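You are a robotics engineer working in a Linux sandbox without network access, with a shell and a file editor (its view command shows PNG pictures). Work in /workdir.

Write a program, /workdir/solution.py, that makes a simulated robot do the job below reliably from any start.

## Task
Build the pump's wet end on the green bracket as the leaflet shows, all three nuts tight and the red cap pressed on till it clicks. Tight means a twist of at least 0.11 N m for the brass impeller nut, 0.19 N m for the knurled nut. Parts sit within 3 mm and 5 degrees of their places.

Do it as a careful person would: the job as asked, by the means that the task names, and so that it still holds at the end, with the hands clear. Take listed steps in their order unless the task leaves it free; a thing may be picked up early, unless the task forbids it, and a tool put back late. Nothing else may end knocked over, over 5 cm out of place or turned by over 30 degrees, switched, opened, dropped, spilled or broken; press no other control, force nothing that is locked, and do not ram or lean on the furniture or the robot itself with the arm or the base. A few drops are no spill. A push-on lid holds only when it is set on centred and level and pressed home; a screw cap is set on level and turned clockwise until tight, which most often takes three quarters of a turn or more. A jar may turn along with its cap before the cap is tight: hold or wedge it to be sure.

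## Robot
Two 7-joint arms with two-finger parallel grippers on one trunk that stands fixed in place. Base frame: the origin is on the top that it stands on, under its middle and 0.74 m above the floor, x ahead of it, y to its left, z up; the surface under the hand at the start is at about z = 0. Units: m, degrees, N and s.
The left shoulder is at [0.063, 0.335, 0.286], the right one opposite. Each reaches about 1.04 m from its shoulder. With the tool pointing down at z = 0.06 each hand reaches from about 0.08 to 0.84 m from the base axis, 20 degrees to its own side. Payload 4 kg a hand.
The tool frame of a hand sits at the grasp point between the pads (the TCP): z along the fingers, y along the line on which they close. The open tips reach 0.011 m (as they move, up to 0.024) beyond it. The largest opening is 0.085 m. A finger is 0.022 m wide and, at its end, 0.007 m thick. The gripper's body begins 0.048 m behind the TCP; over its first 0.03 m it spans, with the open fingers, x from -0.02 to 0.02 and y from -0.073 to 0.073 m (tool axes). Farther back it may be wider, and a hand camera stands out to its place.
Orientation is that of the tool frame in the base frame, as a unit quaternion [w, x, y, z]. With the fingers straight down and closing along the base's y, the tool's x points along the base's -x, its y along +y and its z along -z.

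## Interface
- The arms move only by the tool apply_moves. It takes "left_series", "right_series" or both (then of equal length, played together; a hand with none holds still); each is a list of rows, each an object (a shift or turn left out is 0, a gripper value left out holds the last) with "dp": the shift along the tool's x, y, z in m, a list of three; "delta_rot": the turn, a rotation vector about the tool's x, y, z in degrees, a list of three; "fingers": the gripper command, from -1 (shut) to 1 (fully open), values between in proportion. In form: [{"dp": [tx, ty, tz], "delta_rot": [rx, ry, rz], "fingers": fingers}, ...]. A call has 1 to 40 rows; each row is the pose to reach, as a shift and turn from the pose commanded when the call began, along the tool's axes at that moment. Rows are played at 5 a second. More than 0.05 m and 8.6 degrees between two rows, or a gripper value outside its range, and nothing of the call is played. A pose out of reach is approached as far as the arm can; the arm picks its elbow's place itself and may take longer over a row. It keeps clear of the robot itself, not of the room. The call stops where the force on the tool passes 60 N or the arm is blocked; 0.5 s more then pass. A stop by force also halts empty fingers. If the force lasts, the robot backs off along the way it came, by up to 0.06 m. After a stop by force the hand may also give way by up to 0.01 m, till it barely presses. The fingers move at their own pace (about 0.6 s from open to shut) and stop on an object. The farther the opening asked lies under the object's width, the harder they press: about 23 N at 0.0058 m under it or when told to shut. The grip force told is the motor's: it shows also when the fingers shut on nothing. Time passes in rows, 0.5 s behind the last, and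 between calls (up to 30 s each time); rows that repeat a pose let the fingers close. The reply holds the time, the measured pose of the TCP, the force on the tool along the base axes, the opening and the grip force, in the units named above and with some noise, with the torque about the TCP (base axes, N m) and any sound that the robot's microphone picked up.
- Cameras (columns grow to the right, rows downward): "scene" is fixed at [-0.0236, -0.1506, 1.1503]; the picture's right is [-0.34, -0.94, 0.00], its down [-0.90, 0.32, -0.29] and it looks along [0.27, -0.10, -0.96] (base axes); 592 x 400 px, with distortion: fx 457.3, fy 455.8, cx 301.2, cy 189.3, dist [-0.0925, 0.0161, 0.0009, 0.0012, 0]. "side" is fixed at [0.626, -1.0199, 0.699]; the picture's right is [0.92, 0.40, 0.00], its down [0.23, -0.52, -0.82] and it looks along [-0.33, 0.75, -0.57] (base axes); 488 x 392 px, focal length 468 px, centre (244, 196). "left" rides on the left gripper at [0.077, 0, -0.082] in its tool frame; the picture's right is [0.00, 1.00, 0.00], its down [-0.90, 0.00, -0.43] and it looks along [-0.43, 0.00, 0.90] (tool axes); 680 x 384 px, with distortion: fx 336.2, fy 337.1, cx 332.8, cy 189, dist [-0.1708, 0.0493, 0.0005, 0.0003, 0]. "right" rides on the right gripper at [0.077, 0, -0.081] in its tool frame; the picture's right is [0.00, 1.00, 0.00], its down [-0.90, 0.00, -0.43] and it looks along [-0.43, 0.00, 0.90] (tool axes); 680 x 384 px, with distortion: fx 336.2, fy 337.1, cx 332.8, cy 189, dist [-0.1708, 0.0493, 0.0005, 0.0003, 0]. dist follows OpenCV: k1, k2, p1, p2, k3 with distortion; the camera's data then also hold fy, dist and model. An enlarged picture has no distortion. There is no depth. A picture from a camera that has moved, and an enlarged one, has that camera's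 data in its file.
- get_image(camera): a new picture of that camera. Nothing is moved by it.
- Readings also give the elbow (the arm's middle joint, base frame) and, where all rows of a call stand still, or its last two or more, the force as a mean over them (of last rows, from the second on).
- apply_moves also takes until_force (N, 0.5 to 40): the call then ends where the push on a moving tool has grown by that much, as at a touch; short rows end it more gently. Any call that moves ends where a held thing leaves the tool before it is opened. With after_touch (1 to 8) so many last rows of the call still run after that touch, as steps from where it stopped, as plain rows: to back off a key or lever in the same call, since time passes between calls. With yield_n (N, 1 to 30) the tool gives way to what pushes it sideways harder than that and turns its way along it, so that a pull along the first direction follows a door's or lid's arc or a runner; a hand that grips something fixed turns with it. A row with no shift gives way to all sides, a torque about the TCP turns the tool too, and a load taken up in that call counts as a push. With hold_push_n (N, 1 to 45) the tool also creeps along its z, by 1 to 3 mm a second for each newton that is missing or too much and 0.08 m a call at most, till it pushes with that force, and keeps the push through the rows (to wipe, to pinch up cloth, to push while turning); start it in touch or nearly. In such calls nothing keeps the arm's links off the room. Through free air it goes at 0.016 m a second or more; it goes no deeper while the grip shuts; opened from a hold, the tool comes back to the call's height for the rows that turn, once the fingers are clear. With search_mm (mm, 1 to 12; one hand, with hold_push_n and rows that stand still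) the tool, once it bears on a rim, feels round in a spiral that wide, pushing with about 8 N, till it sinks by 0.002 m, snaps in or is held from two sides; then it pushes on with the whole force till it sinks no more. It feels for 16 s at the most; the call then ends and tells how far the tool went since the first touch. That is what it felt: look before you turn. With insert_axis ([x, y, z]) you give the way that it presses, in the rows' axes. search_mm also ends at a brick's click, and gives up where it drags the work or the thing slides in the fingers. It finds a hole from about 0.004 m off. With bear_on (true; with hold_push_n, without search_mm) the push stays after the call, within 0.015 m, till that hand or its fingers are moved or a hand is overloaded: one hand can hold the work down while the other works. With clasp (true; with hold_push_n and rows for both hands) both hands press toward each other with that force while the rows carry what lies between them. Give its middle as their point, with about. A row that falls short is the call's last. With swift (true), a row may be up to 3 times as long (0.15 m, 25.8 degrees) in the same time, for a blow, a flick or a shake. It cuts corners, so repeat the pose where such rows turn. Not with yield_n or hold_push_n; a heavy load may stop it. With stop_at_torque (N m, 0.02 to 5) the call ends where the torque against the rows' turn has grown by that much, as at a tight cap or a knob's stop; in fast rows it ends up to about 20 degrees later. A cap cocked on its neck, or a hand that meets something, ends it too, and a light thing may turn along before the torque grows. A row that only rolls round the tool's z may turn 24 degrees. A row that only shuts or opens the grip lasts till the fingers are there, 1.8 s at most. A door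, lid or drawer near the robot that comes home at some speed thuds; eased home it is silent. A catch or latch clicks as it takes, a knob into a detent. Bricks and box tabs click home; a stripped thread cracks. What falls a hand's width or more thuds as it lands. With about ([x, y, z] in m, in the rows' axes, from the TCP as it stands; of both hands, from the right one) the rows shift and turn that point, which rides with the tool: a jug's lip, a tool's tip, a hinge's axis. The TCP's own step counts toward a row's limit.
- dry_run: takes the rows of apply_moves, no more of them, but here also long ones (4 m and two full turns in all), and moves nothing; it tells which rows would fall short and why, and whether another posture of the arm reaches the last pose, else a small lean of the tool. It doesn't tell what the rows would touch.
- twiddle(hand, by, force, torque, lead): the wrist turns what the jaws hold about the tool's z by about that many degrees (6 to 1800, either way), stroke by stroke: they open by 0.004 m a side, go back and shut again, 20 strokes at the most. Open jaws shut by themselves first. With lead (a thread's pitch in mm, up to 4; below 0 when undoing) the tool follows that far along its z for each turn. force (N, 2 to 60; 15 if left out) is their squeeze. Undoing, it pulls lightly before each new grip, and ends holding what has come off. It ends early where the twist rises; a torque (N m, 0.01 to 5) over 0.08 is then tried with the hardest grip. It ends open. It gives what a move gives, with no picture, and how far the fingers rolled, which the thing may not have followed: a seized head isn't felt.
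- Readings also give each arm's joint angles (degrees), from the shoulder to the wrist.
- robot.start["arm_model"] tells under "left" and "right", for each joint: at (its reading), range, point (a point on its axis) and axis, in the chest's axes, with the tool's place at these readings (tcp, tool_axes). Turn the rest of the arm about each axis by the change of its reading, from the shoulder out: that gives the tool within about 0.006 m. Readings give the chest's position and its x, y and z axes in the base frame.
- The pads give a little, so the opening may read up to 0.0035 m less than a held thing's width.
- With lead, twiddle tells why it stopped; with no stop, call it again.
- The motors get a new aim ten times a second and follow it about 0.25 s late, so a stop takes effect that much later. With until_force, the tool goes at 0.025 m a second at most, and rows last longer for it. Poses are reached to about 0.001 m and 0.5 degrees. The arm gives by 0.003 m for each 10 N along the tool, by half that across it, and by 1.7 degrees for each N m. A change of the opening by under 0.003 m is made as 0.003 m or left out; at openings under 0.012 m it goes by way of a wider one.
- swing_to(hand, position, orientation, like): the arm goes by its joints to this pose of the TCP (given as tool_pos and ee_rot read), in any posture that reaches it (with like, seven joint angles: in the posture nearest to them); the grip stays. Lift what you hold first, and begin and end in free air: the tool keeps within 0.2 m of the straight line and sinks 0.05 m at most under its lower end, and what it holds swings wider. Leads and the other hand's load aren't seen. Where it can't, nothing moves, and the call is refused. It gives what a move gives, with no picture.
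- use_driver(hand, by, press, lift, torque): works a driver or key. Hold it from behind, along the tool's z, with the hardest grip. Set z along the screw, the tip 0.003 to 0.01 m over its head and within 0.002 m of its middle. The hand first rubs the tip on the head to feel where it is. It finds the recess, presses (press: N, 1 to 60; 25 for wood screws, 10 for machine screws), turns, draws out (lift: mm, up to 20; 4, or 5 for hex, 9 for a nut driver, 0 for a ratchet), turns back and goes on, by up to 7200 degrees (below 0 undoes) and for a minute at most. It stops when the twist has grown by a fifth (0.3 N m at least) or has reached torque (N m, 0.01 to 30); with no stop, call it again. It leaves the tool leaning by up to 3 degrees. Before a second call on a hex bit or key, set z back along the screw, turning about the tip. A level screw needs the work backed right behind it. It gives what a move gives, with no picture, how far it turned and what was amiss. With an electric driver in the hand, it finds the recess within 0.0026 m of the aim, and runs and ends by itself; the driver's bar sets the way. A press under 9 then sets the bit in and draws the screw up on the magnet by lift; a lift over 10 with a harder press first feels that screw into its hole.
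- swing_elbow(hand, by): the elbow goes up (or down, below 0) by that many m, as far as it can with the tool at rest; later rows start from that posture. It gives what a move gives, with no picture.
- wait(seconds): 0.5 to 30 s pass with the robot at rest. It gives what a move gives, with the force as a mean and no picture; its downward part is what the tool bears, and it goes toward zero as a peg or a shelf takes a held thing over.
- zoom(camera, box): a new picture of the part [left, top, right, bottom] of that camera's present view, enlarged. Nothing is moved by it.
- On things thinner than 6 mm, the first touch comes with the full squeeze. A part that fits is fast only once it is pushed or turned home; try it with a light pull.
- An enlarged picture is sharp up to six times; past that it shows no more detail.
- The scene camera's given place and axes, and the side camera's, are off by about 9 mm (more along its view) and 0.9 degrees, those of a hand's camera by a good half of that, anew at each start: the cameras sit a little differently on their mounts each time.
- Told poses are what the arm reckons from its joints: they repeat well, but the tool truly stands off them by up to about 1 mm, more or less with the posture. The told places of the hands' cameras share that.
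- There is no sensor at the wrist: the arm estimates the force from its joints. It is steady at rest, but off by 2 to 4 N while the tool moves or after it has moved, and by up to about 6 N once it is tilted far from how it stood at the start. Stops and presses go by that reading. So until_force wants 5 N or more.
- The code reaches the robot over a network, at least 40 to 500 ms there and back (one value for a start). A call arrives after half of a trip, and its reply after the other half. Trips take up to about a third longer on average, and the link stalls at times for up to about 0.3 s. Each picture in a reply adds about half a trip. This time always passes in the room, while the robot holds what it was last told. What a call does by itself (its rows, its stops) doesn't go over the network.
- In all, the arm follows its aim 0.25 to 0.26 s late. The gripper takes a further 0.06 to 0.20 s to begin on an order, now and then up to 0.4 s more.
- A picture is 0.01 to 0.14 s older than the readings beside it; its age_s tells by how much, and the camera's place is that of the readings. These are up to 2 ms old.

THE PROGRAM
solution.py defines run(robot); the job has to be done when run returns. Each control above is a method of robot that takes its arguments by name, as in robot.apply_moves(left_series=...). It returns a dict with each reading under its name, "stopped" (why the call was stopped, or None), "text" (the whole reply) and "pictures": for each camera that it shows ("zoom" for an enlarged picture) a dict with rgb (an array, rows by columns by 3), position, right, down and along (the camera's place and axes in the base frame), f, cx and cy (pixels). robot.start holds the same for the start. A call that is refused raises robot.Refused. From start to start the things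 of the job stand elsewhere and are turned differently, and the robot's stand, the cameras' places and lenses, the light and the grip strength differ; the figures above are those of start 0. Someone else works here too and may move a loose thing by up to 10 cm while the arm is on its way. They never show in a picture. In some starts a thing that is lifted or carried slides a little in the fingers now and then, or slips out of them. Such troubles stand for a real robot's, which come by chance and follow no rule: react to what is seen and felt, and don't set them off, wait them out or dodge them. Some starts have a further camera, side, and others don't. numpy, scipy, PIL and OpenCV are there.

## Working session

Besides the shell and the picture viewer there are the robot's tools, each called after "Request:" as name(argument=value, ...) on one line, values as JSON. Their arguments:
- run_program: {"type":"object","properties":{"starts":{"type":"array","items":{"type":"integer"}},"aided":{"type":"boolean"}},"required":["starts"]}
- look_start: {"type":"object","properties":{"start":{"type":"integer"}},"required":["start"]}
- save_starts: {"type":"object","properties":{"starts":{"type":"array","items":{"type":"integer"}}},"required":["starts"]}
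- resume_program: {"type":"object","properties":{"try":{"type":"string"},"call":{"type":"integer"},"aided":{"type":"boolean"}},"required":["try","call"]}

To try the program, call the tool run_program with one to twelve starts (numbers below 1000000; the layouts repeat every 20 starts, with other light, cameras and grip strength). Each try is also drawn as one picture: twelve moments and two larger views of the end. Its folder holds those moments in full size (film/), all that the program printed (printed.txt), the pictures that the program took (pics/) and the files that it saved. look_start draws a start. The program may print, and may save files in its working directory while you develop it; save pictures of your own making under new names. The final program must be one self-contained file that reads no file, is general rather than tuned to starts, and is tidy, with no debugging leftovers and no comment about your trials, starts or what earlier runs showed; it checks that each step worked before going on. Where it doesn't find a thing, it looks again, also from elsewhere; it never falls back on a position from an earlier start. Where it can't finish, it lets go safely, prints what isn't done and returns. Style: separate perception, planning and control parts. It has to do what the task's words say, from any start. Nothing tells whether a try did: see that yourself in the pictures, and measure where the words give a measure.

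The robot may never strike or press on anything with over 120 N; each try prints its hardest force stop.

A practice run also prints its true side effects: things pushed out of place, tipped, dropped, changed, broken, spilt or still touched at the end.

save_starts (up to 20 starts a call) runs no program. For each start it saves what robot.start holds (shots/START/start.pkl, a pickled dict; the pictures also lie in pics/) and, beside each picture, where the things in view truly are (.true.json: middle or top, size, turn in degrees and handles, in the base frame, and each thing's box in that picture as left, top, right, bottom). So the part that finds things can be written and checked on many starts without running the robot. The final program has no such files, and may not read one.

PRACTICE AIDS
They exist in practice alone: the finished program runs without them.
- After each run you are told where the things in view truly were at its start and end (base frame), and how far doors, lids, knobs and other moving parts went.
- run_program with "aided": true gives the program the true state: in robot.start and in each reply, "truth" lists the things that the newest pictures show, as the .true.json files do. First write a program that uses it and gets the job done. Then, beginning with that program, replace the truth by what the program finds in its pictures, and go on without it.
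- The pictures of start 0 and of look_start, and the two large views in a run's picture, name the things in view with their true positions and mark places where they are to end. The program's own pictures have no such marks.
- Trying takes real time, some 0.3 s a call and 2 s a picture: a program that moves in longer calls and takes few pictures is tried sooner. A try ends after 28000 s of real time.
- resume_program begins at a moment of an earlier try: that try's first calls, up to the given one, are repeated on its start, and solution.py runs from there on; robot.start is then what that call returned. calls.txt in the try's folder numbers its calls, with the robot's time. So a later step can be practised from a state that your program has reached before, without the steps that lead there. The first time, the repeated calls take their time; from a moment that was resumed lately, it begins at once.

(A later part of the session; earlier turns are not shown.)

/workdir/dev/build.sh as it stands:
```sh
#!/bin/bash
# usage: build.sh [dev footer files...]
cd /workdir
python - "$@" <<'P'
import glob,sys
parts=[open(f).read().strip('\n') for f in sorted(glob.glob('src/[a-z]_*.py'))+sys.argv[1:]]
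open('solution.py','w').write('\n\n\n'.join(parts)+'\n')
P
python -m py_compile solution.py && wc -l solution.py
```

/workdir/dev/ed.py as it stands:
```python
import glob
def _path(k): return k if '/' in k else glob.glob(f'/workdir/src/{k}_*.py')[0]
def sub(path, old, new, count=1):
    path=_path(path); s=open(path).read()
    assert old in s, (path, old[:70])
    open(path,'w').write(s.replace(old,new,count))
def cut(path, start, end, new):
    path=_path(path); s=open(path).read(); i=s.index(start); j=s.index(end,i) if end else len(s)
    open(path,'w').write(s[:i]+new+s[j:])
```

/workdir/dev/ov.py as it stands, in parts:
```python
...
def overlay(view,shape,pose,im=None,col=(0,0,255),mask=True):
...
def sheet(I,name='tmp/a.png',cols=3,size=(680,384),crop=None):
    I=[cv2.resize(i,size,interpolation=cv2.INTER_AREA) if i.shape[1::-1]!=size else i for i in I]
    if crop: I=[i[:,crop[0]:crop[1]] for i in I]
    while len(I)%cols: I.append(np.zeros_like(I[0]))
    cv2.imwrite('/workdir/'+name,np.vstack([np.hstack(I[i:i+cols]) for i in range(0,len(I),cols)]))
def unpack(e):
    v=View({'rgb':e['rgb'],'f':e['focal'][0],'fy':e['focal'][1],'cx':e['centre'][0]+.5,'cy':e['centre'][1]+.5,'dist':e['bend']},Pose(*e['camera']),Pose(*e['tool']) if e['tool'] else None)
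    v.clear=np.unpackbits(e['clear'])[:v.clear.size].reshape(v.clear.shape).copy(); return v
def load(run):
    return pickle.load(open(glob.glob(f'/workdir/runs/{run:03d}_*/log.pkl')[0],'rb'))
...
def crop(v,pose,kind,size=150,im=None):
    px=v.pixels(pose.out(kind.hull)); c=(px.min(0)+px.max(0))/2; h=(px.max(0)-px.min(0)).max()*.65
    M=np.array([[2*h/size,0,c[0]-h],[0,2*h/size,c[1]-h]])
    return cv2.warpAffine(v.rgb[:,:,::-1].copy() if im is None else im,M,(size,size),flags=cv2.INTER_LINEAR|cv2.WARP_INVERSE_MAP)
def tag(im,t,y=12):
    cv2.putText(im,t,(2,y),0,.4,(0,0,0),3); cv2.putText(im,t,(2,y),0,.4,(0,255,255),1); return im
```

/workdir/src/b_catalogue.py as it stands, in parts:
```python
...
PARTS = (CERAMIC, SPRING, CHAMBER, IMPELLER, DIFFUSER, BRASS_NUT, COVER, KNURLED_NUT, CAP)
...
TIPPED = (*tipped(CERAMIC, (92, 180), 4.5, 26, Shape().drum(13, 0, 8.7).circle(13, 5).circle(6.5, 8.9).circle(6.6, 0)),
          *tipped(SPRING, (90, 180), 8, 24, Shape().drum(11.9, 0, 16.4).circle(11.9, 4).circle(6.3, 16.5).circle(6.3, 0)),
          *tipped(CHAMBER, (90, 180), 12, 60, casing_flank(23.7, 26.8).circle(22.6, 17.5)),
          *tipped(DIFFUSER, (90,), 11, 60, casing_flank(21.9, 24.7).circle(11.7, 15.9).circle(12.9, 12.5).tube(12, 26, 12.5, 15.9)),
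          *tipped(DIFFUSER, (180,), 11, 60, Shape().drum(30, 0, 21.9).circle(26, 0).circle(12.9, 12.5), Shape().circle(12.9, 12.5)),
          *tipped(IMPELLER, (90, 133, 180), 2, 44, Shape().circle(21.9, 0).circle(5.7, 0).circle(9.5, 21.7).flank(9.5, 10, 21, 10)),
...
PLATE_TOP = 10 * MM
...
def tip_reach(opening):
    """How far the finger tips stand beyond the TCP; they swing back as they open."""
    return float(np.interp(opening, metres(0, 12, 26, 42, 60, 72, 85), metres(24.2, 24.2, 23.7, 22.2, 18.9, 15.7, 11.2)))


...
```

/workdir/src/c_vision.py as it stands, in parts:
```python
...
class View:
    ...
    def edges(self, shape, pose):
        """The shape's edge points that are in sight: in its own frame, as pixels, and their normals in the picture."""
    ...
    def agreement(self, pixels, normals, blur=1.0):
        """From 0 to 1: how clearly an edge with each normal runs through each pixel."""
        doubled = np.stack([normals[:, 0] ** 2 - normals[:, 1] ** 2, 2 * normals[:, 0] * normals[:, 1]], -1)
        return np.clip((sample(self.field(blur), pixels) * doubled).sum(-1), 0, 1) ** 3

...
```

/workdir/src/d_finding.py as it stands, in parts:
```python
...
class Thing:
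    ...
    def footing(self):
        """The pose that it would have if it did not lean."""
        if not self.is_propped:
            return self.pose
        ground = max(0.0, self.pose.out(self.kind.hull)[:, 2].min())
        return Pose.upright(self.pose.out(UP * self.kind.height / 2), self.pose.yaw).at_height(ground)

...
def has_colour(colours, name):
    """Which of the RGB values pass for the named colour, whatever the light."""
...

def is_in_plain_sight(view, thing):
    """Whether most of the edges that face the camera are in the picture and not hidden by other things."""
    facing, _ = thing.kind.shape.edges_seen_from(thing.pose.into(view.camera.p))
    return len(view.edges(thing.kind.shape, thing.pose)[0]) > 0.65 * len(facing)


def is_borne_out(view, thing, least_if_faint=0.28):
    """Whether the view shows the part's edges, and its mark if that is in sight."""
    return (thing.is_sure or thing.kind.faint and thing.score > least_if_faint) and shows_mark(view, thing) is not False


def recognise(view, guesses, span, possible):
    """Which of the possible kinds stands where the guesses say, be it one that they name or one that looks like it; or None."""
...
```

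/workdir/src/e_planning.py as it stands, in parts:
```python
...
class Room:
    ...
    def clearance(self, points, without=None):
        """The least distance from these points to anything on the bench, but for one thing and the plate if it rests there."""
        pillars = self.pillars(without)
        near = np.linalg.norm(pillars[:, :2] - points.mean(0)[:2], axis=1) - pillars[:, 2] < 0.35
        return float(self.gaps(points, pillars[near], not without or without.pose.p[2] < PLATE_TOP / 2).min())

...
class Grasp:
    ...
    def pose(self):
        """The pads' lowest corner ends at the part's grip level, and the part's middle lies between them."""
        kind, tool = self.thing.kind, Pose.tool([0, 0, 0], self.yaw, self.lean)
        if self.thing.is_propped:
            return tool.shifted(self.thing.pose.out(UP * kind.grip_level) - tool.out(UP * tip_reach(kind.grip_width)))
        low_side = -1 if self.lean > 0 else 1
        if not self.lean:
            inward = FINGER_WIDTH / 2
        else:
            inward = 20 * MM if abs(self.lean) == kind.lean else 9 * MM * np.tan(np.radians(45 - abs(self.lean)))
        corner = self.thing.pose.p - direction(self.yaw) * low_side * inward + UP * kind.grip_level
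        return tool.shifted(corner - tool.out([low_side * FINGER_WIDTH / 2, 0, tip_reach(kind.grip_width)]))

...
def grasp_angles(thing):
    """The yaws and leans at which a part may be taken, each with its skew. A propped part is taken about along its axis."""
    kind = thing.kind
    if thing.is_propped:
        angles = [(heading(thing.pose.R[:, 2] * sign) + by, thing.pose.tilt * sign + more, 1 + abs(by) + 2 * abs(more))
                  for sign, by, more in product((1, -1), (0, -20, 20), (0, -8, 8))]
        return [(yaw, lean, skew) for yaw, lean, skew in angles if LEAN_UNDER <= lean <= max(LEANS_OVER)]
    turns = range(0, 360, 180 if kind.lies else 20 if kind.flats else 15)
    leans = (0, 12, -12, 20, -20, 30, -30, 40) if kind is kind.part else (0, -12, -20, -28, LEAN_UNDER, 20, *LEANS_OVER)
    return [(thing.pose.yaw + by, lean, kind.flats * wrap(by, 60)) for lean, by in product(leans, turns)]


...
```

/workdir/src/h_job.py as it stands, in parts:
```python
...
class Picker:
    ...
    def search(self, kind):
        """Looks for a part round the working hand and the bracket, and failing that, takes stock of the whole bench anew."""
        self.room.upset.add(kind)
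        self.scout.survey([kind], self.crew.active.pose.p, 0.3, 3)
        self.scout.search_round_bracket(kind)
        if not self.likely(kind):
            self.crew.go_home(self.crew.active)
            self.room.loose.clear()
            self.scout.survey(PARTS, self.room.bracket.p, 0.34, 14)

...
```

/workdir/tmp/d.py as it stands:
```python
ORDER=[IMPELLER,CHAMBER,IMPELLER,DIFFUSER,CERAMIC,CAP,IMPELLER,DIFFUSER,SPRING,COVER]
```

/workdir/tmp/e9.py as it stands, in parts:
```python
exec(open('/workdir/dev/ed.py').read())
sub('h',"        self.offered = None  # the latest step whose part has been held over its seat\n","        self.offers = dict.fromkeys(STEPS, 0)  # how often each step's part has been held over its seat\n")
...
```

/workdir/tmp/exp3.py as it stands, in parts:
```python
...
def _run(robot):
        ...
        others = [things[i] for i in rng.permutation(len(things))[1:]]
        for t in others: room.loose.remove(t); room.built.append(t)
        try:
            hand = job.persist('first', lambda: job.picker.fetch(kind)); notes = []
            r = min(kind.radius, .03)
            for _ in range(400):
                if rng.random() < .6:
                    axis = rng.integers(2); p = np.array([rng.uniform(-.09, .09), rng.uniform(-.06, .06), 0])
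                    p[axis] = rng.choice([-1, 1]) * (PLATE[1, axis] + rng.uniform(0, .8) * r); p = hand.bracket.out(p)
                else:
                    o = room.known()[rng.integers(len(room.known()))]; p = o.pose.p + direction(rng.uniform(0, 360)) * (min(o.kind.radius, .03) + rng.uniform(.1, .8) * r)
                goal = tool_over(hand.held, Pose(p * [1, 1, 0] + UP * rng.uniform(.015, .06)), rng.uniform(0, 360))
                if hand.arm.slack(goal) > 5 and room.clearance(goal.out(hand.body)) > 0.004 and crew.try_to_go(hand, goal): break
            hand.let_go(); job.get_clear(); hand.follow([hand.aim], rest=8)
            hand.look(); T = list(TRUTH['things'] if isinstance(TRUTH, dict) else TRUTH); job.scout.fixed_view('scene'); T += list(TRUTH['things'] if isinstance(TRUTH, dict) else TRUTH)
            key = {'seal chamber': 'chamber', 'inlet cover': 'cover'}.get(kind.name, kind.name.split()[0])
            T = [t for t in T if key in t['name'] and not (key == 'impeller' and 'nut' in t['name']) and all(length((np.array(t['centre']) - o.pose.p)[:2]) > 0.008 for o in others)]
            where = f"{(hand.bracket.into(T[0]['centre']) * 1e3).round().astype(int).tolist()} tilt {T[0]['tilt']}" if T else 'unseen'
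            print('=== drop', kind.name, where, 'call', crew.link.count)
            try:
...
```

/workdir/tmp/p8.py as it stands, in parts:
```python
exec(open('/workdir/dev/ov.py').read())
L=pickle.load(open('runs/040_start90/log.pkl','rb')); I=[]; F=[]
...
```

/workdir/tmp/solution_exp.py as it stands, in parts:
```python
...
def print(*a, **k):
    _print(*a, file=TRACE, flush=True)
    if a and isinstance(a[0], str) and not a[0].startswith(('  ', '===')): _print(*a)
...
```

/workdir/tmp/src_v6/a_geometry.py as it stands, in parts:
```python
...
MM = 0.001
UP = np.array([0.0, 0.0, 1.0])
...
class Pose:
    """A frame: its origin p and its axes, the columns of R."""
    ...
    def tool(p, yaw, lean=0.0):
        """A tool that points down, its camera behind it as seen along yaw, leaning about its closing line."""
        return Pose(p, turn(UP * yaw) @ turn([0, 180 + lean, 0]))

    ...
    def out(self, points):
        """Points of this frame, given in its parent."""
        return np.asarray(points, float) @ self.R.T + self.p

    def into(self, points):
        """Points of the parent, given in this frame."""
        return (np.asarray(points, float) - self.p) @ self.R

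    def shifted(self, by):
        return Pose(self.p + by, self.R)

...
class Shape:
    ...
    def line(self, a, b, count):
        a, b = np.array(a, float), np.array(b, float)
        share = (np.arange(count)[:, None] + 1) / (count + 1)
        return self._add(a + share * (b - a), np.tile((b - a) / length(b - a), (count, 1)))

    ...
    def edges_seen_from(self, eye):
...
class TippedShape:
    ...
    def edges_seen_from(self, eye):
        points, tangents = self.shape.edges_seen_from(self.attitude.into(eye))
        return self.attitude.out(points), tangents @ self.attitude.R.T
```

View /workdir/tmp/a.png

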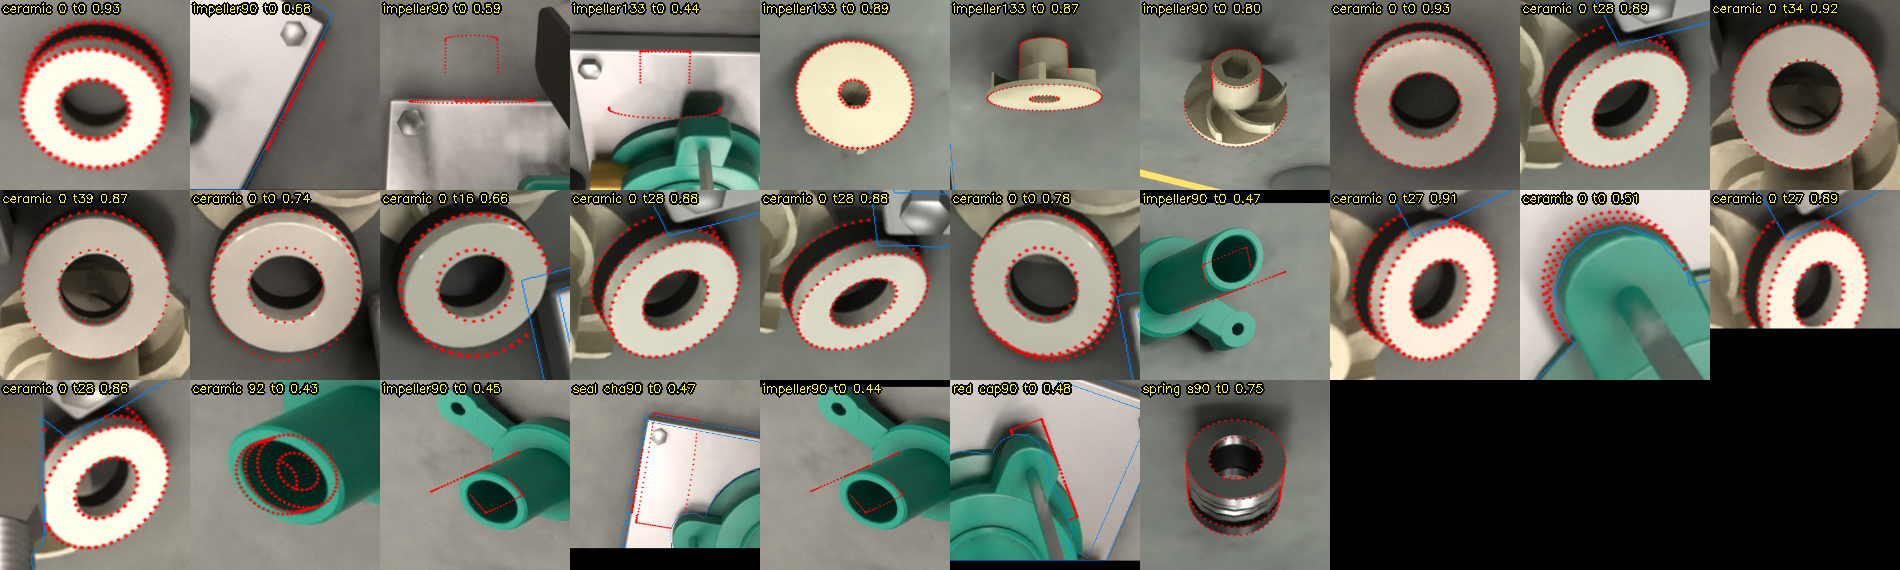

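```bash
cd /workdir; cat > tmp/p9.py <<'E'
exec(open('/workdir/dev/ov.py').read()); import collections
def feats(view,thing):
    points, pixels, normals = view.edges(thing.kind.shape, thing.pose)
    colours = view.colours(thing.pose.out(0.85*points + 0.15*points.mean(0)))
    spread = np.linalg.eigvalsh(normals.T * view.agreement(pixels, normals) @ normals)
    return has_colour(colours, thing.kind.colour).mean(), spread[0]/spread[1]
R=[]; I=[]
for f in sorted(glob.glob('runs/0[234]*/log.pkl')):
    n=int(f[5:8])
    if n<26 or n in (38,39): continue
    for e in pickle.load(open(f,'rb')):
        if e['tag']=='rec' and 'kind' in e:
            k=[k for k in PARTS+TIPPED if k.name==e['kind'] and round(k.attitude.tilt)==e.get('lie',0)]
            if not k: continue
            t=Thing(k[0],Pose(*e['pose']),e['score']); v=unpack(e); c,s=feats(v,t); R.append((t.kind.name,e.get('lie',0),t.score,c,s))
            if (c<.5 or s<.12) and t.score>.4: I.append((t.score,tag(tag(crop(v,t.pose,t.kind,130,overlay(v,t.kind.shape,t.pose)),f"{t.kind.name[:6]}{e.get('lie')} {t.score:.2f}"),f"c{c:.2f} s{s:.2f}",26)))
D=collections.defaultdict(list)
for n,l,sc,c,s in R:
    if sc>.55: D[n,l].append((c,s))
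for k,v in sorted(D.items()): v=np.array(v); print(k,len(v),np.percentile(v[:,0],[0,5,50]),np.percentile(v[:,1],[0,5,50]))
print(len(I)); I.sort(key=lambda x:-x[0]); sheet([i for _,i in I[:56]],cols=14,size=(130,130))
E
time python tmp/p9.py
```

```text
('brass nut', 0) 100 [0.77 0.95 1.  ] [0.5  0.57 0.75]
('ceramic seal ring', 0) 122 [0.85 0.98 1.  ] [0.43 0.68 0.88]
('ceramic seal ring', 92) 3 [0.99 0.99 1.  ] [0.16 0.17 0.25]
('diffuser ring', 0) 235 [0.81 0.92 0.99] [0.64 0.73 0.89]
('diffuser ring', 90) 152 [0.98 0.99 1.  ] [0.   0.19 0.43]
('diffuser ring', 180) 4 [0.99 0.99 1.  ] [0.78 0.78 0.83]
('impeller', 0) 329 [0.75 0.89 1.  ] [0.48 0.73 0.89]
('impeller', 90) 5 [1. 1. 1.] [0.   0.   0.01]
('impeller', 133) 4 [0.99 0.99 1.  ] [0.42 0.42 0.47]
('impeller', 180) 3 [1. 1. 1.] [0.57 0.57 0.62]
('inlet cover', 0) 136 [0.92 0.96 0.97] [0.42 0.56 0.74]
('knurled nut', 0) 181 [0.84 0.94 1.  ] [0.46 0.54 0.73]
('knurled nut', 90) 2 [1. 1. 1.] [0.31 0.32 0.37]
('knurled nut', 180) 1 [1. 1. 1.] [0.94 0.94 0.94]
('red cap', 0) 102 [0.72 0.87 1.  ] [0.59 0.7  0.91]
('seal chamber', 0) 90 [0.73 0.89 1.  ] [0.51 0.69 0.84]
('seal chamber', 90) 1 [1. 1. 1.] [0.81 0.81 0.81]
('spring seal', 0) 269 [0.84 0.9  0.94] [0.42 0.51 0.66]
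('spring seal', 90) 3 [0.97 0.98 0.98] [0.24 0.29 0.7 ]
('spring seal', 180) 8 [0.99 0.99 1.  ] [0.57 0.58 0.65]
60
real	0m36.808s
user	0m32.065s
sys	0m4.603s
```

View /workdir/tmp/a.png

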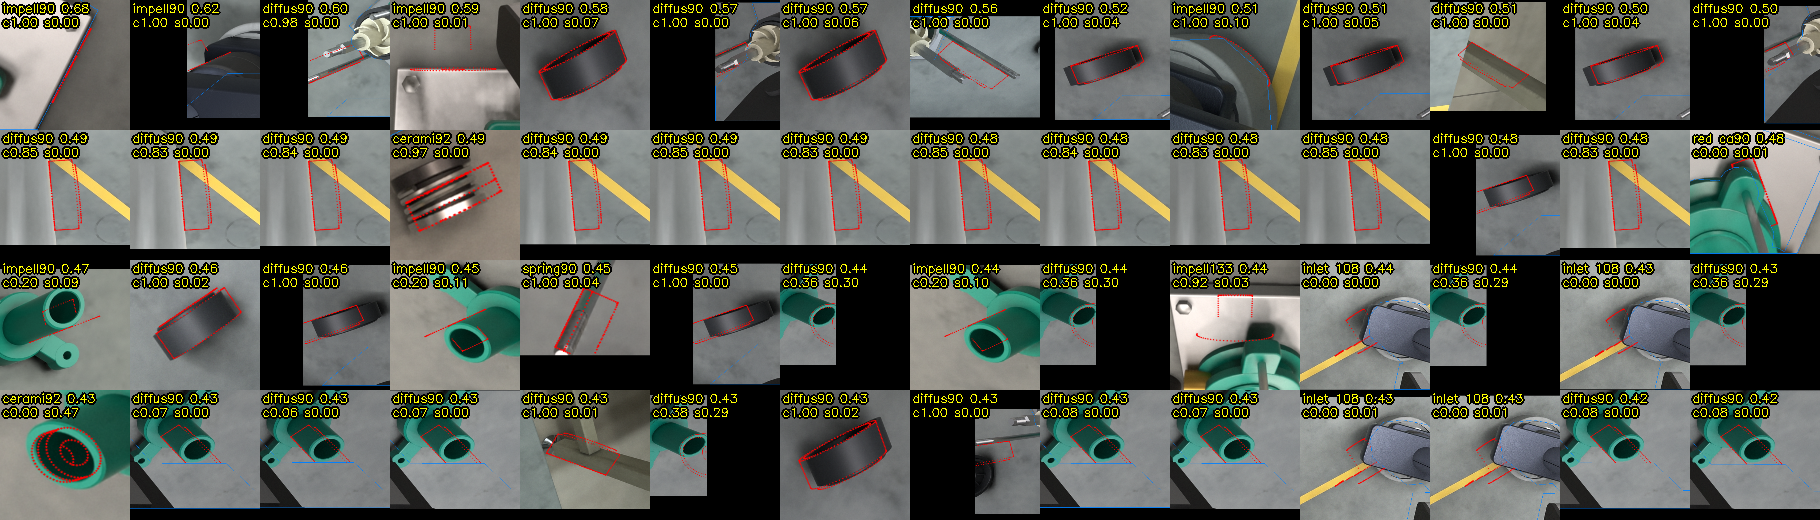

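```bash
cd /workdir; cat > tmp/e.py <<'E'
exec(open('/workdir/dev/ed.py').read())
cut('d','def is_in_plain_sight(','def is_borne_out','''def is_in_plain_sight(view, thing):
    """Whether most of the edges that face the camera are in sight, enclose its colour and show as more than a straight line."""
    facing, _ = thing.kind.shape.edges_seen_from(thing.pose.into(view.camera.p))
    points, pixels, normals = view.edges(thing.kind.shape, thing.pose)
    if len(points) <= 0.65 * len(facing):
        return False
    inside = view.colours(thing.pose.out(0.85 * points + 0.15 * points.mean(0)))
    across, along = np.linalg.eigvalsh(normals.T * view.agreement(pixels, normals) @ normals)
    return has_colour(inside, thing.kind.colour).sum() > len(inside) / 2 and across > 0.018 * along


''')
sub('e','''not without or without.pose.p[2] < PLATE_TOP / 2''','''not without or without.footing.p[2] < PLATE_TOP / 2''')
sub('e','''            return tool.shifted(self.thing.pose.out(UP * kind.grip_level) - tool.out(UP * tip_reach(kind.grip_width)))
''','''            tips = self.thing.pose.out(UP * max(kind.grip_level, 4 * MM))
            return tool.shifted(tips - tool.out(UP * tip_reach(kind.grip_width)))
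''')
sub('e','''A propped part is taken about along its axis."""''','''A propped part is best taken along its axis."""''')
sub('e','''        return [(yaw, lean, skew) for yaw, lean, skew in angles if''','''        angles += [(yaw, 0, 60) for yaw in range(0, 360, 20)]
        return [(yaw, lean, skew) for yaw, lean, skew in angles if''')
sub('h','''            self.room.loose.clear()
''','''            for thing in self.room.loose:
                thing.score = 0.0
''')
E
python tmp/e.py; echo "ORDER=[IMPELLER,CERAMIC,CHAMBER,KNURLED_NUT,DIFFUSER,CERAMIC,CAP,IMPELLER,BRASS_NUT,SPRING,COVER,KNURLED_NUT]" > tmp/d.py; sed -i 's/rng.uniform(.015, .06)/rng.uniform(.015, .09)/; s/rng.uniform(0, .8) \* r)/rng.uniform(-1.2, .8) * r)/' tmp/exp3.py; dev/build.sh dev/dbg.py tmp/d.py dev/foot.py tmp/exp3.py
```

```text
2594 solution.py
```

Request:
run_program(starts=[81,84,87,88], aided=true)

```text
start 81: the program did not end by itself; ended at 2584 s after 1643 calls; force stops 0; side effects: none; picture: runs/041_start81/film.png
truly, at the start (base frame, m): ceramic seal ring middle [0.388, 0.13, 0.005], turned 77.0 degrees; spring seal middle [0.299, 0.338, 0.008], turned -164.0 degrees; steel seal chamber middle [0.385, 0.265, 0.014], turned -35.0 degrees; impeller middle [0.206, 0.432, 0.011], turned 46.0 degrees; impeller middle [0.524, 0.42, 0.011], turned -97.0 degrees; impeller middle [0.368, 0.441, 0.011], turned -162.0 degrees; diffuser ring middle [0.227, 0.329, 0.013], turned -168.0 degrees; diffuser ring middle [0.402, 0.035, 0.013], turned -151.0 degrees; inlet cover middle [0.259, -0.124, 0.027], turned 88.0 degrees; brass impeller nut middle [0.103, -0.223, 0.008], turned 164.0 degrees; knurled nut middle [0.079, -0.024, 0.009], turned 140.0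 degrees; knurled nut middle [0.308, -0.236, 0.009], turned 106.0 degrees; red dust cap middle [0.405, -0.125, 0.008], turned 60.0 degrees; leaflet middle [0.568, 0.096, 0.133], turned -93.0 degrees
truly, at the end (base frame, m): ceramic seal ring middle [0.324, 0.556, 0.005], turned 112.0 degrees; spring seal middle [0.414, 0.036, 0.008], turned 32.0 degrees; steel seal chamber middle [0.126, 0.098, 0.014], turned -141.0 degrees; impeller middle [0.374, 0.447, 0.011], turned -9.0 degrees; impeller middle [0.524, 0.42, 0.011], turned -97.0 degrees; impeller middle [0.313, 0.227, 0.021], turned -30.0 degrees; diffuser ring middle [0.227, 0.329, 0.013], turned -168.0 degrees; diffuser ring middle [0.353, -0.032, 0.013], turned 98.0 degrees; inlet cover middle [0.346, -0.231, 0.027], turned -86.0 degrees; brass impeller nut middle [0.199, -0.023, 0.008], turned -85.0 degrees; knurled nut middle [0.464, -0.194, 0.009], turned -107.0 degrees; knurled nut middle [0.463, 0.274, 0.009], turned 20.0 degrees; red dust cap middle [0.403, 0.207, 0.008], turned 161.0 degrees; shaft seal carton middle [0.59, -0.37, 0.045], turned -97.0 degrees; leaflet middle [0.569, 0.096, 0.133], turned -93.0 degrees
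D impeller [26, 83, 11] tilt 0 FAILED the impeller left the fingers []
D ceramic [126, -37, 5] tilt 0 ok []
D chamber [-107, -20, 20] tilt 14 ok []
D knurled [67, 107, 9] tilt 180 FAILED the knurled nut left the fingers []
D diffuser [-261, 100, 23] tilt 23 ok []
D ceramic [-413, 51, 9] tilt 23 FAILED the again could not be managed ['it is no longer as it ', 'it is no longer as it ', 'it is no longer as it ', 'it is no longer as it ', 'it is no longer as it ', 'it is no longer as it ']
D red [223, 54, 8] tilt 180 ok []
D impeller [-430, 27, 11] tilt 0 ok []
D brass [-131, 46, 8] tilt 180 ok []
D spring [81, 164, 8] tilt 0 FAILED the spring seal left the fingers []
D cover [126, 0, 27] tilt 0 ok []
D knurled [112, 85, 9] tilt 180 ok []
real 2832 cpu 1029

start 84: the program ran to its end; ended at 2847 s after 2140 calls; force stops 2, the hardest at 60 N; side effects: none; picture: runs/041_start84/film.png
truly, at the start (base frame, m): ceramic seal ring middle [0.392, 0.352, 0.005], turned 25.0 degrees; spring seal middle [0.324, 0.45, 0.008], turned 96.0 degrees; steel seal chamber middle [0.451, 0.277, 0.014], turned 22.0 degrees; impeller middle [0.473, 0.083, 0.011], turned -172.0 degrees; impeller middle [0.438, 0.532, 0.011], turned -170.0 degrees; impeller middle [0.199, 0.384, 0.011], turned 50.0 degrees; diffuser ring middle [0.456, -0.203, 0.013], turned 32.0 degrees; diffuser ring middle [0.118, -0.062, 0.013], turned -129.0 degrees; inlet cover middle [0.332, 0.029, 0.027], turned 171.0 degrees; brass impeller nut middle [0.212, 0.057, 0.008], turned 63.0 degrees; knurled nut middle [0.45, 0.167, 0.009], turned 14.0 degrees; knurled nut middle [0.256, -0.195, 0.009], turned -138.0 degrees; red dust cap middle [0.201, 0.297, 0.008], turned -97.0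 degrees; leaflet middle [0.624, 0.274, 0.133], turned -89.0 degrees
truly, at the end (base frame, m): ceramic seal ring middle [0.508, 0.401, 0.005], turned 130.0 degrees; spring seal middle [0.451, 0.175, 0.008], turned -62.0 degrees; steel seal chamber middle [0.493, -0.064, 0.014], turned -171.0 degrees; impeller middle [0.473, 0.083, 0.011], turned -172.0 degrees; impeller middle [0.339, -0.106, 0.011], turned -113.0 degrees; impeller middle [0.199, 0.384, 0.011], turned 50.0 degrees; diffuser ring middle [0.456, -0.203, 0.013], turned 32.0 degrees; diffuser ring middle [0.118, -0.062, 0.013], turned -129.0 degrees; inlet cover middle [0.176, 0.615, 0.027], turned 22.0 degrees; brass impeller nut middle [0.143, 0.094, 0.008], turned -161.0 degrees; knurled nut middle [0.376, 0.142, 0.019], turned 3.0 degrees; knurled nut middle [0.41, 0.375, 0.009], turned -60.0 degrees; red dust cap middle [0.42, 0.541, 0.007], turned -126.0 degrees; leaflet middle [0.624, 0.274, 0.133], turned -89.0 degrees
D impeller [76, -38, 21] tilt 0 ok []
D ceramic [-202, 189, 5] tilt 0 FAILED the again could not be managed ['none is to be seen wit', 'none is to be seen wit', 'none is to be seen wit', 'none is to be seen wit', 'none is to be seen wit', 'none is to be seen wit']
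D chamber [402, -75, 14] tilt 0 ok []
D knurled [57, 57, 19] tilt 0 ok []
D red [402, 41, 8] tilt 180 ok []
D impeller [-226, 6, 21] tilt 33 ok []
D brass [-29, 91, 8] tilt 180 ok []
D spring [288, 42, 13] tilt 32 ok []
D cover [-330, 83, 35] tilt 17 ok ['it is no longer as it ']
T knurled nut the first could not be managed
real 3457 cpu 1308

start 87: the program ran to its end; ended at 3969 s after 1925 calls; force stops 0; side effects: none; picture: runs/041_start87/film.png
truly, at the start (base frame, m): ceramic seal ring middle [0.219, 0.173, 0.005], turned -39.0 degrees; spring seal middle [0.283, 0.228, 0.008], turned -140.0 degrees; steel seal chamber middle [0.173, 0.36, 0.014], turned 2.0 degrees; impeller middle [0.393, 0.288, 0.011], turned -95.0 degrees; impeller middle [0.32, 0.453, 0.011], turned -164.0 degrees; impeller middle [0.458, 0.217, 0.011], turned 151.0 degrees; diffuser ring middle [0.217, -0.032, 0.013], turned -48.0 degrees; diffuser ring middle [0.291, -0.36, 0.013], turned -8.0 degrees; inlet cover middle [0.358, -0.167, 0.027], turned -47.0 degrees; brass impeller nut middle [0.179, 0.119, 0.008], turned 91.0 degrees; knurled nut middle [0.131, -0.23, 0.009], turned -5.0 degrees; knurled nut middle [0.374, -0.279, 0.009], turned -49.0 degrees; red dust cap middle [0.449, -0.025, 0.008], turned -162.0 degrees; leaflet middle [0.626, 0.125, 0.133], turned -89.0 degrees; diffuser carton middle [0.64, 0.63, 0.06], turned -86.0 degrees
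truly, at the end (base frame, m): ceramic seal ring middle [0.453, 0.107, 0.005], turned 37.0 degrees; spring seal middle [0.143, 0.022, 0.008], turned 152.0 degrees; steel seal chamber middle [0.217, 0.304, 0.014], turned -97.0 degrees; impeller middle [0.364, 0.314, 0.011], turned -108.0 degrees; impeller middle [0.225, -0.177, 0.011], turned -163.0 degrees; impeller middle [0.393, 0.279, 0.011], turned -178.0 degrees; diffuser ring middle [0.223, -0.031, 0.013], turned -44.0 degrees; diffuser ring middle [0.382, -0.334, 0.013], turned 49.0 degrees; inlet cover middle [0.331, 0.466, 0.027], turned -79.0 degrees; brass impeller nut middle [0.143, 0.104, 0.008], turned -56.0 degrees; knurled nut middle [0.106, -0.099, 0.009], turned 179.0 degrees; knurled nut middle [0.496, -0.213, 0.009], turned 173.0 degrees; red dust cap middle [0.455, -0.012, 0.008], turned -25.0 degrees
D impeller [307, 24, 14] tilt 133 ok ['it is no longer as it ', 'it is no longer as it ', 'it is no longer as it ']
D ceramic [-133, -100, 5] tilt 180 ok []
D chamber [25, -104, 14] tilt 0 ok []
D knurled [-37, -58, 19] tilt 0 ok []
D diffuser [152, 75, 13] tilt 180 ok []
D ceramic [-93, 155, 9] tilt 24 ok ['it is no longer as it ']
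D red [43, 149, 8] tilt 180 ok []
D impeller [169, -133, 21] tilt 36 ok ['none is to be seen wit', 'the fingers missed it.']
D brass [44, 137, 8] tilt 180 ok []
D spring [84, 110, 8] tilt 180 ok ['it is no longer as it ', 'it is no longer as it ', 'it is no longer as it ', 'it is no longer as it ']
D cover [-104, 146, 31] tilt 9 ok ['it is no longer as it ']
D knurled [-147, 167, 12] tilt 90 ok []
real 3902 cpu 1544

start 88: the program ran to its end; ended at 3433 s after 1648 calls; force stops 1, the hardest at 61 N; side effects: none; picture: runs/041_start88/film.png
truly, at the start (base frame, m): ceramic seal ring middle [0.422, 0.149, 0.005], turned 96.0 degrees; spring seal middle [0.294, -0.029, 0.008], turned -150.0 degrees; steel seal chamber middle [0.417, 0.249, 0.014], turned -123.0 degrees; impeller middle [0.314, 0.32, 0.011], turned 151.0 degrees; impeller middle [0.354, 0.417, 0.011], turned 36.0 degrees; impeller middle [0.238, 0.439, 0.011], turned -155.0 degrees; diffuser ring middle [0.235, -0.3, 0.013], turned -118.0 degrees; diffuser ring middle [0.094, -0.05, 0.013], turned -3.0 degrees; inlet cover middle [0.354, -0.149, 0.027], turned -129.0 degrees; brass impeller nut middle [0.219, 0.154, 0.008], turned 98.0 degrees; knurled nut middle [0.316, -0.277, 0.009], turned -28.0 degrees; knurled nut middle [0.207, -0.036, 0.009], turned -173.0 degrees; red dust cap middle [0.16, 0.151, 0.008], turned -88.0 degrees; leaflet middle [0.63, 0.078, 0.133], turned -90.0 degrees; diffuser carton middle [0.64, 0.63, 0.06], turned -86.0 degrees
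truly, at the end (base frame, m): ceramic seal ring middle [0.305, -0.016, 0.005], turned 28.0 degrees; spring seal middle [0.457, 0.019, 0.008], turned -110.0 degrees; steel seal chamber middle [0.069, 0.105, 0.014], turned 13.0 degrees; impeller middle [0.147, 0.025, 0.011], turned 1.0 degrees; impeller middle [0.354, 0.417, 0.011], turned 36.0 degrees; impeller middle [0.238, 0.439, 0.011], turned -155.0 degrees; diffuser ring middle [0.235, -0.3, 0.013], turned -118.0 degrees; diffuser ring middle [0.421, 0.302, 0.013], turned 58.0 degrees; inlet cover middle [0.346, 0.584, 0.027], turned -79.0 degrees; brass impeller nut middle [0.146, -0.096, 0.008], turned -79.0 degrees; knurled nut middle [0.317, -0.278, 0.009], turned -30.0 degrees; knurled nut middle [0.412, 0.097, 0.012], turned -155.0 degrees; red dust cap middle [0.301, -0.135, 0.008], turned -2.0 degrees; leaflet middle [0.631, 0.077, 0.133], turned -91.0 degrees
D impeller [169, -35, 11] tilt 0 ok []
D ceramic [-112, -29, 13] tilt 93 ok ['the fingers met someth']
D chamber [94, 107, 14] tilt 0 ok []
D knurled [119, -84, 9] tilt 180 FAILED the knurled nut left the fingers []
D diffuser [-301, -10, 17] tilt 8 ok []
D ceramic [111, -19, 13] tilt 56 FAILED the again could not be managed ['it is no longer as it ', 'it is no longer as it ', 'it is no longer as it ', 'it is no longer as it ', 'none is to be seen wit', 'none is to be seen wit']
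D red [-72, 171, 8] tilt 0 ok []
D impeller [344, 4, 19] tilt 25 ok []
D brass [-69, -246, 8] tilt 90 ok ['it is no longer as it ']
D spring [-184, 22, 8] tilt 0 ok []
D cover [-23, 152, 24] tilt 108 ok ['there is no free place', 'it is no longer as it ', 'it is no longer as it ']
T knurled nut the first could not be managed
real 3615 cpu 1482
```

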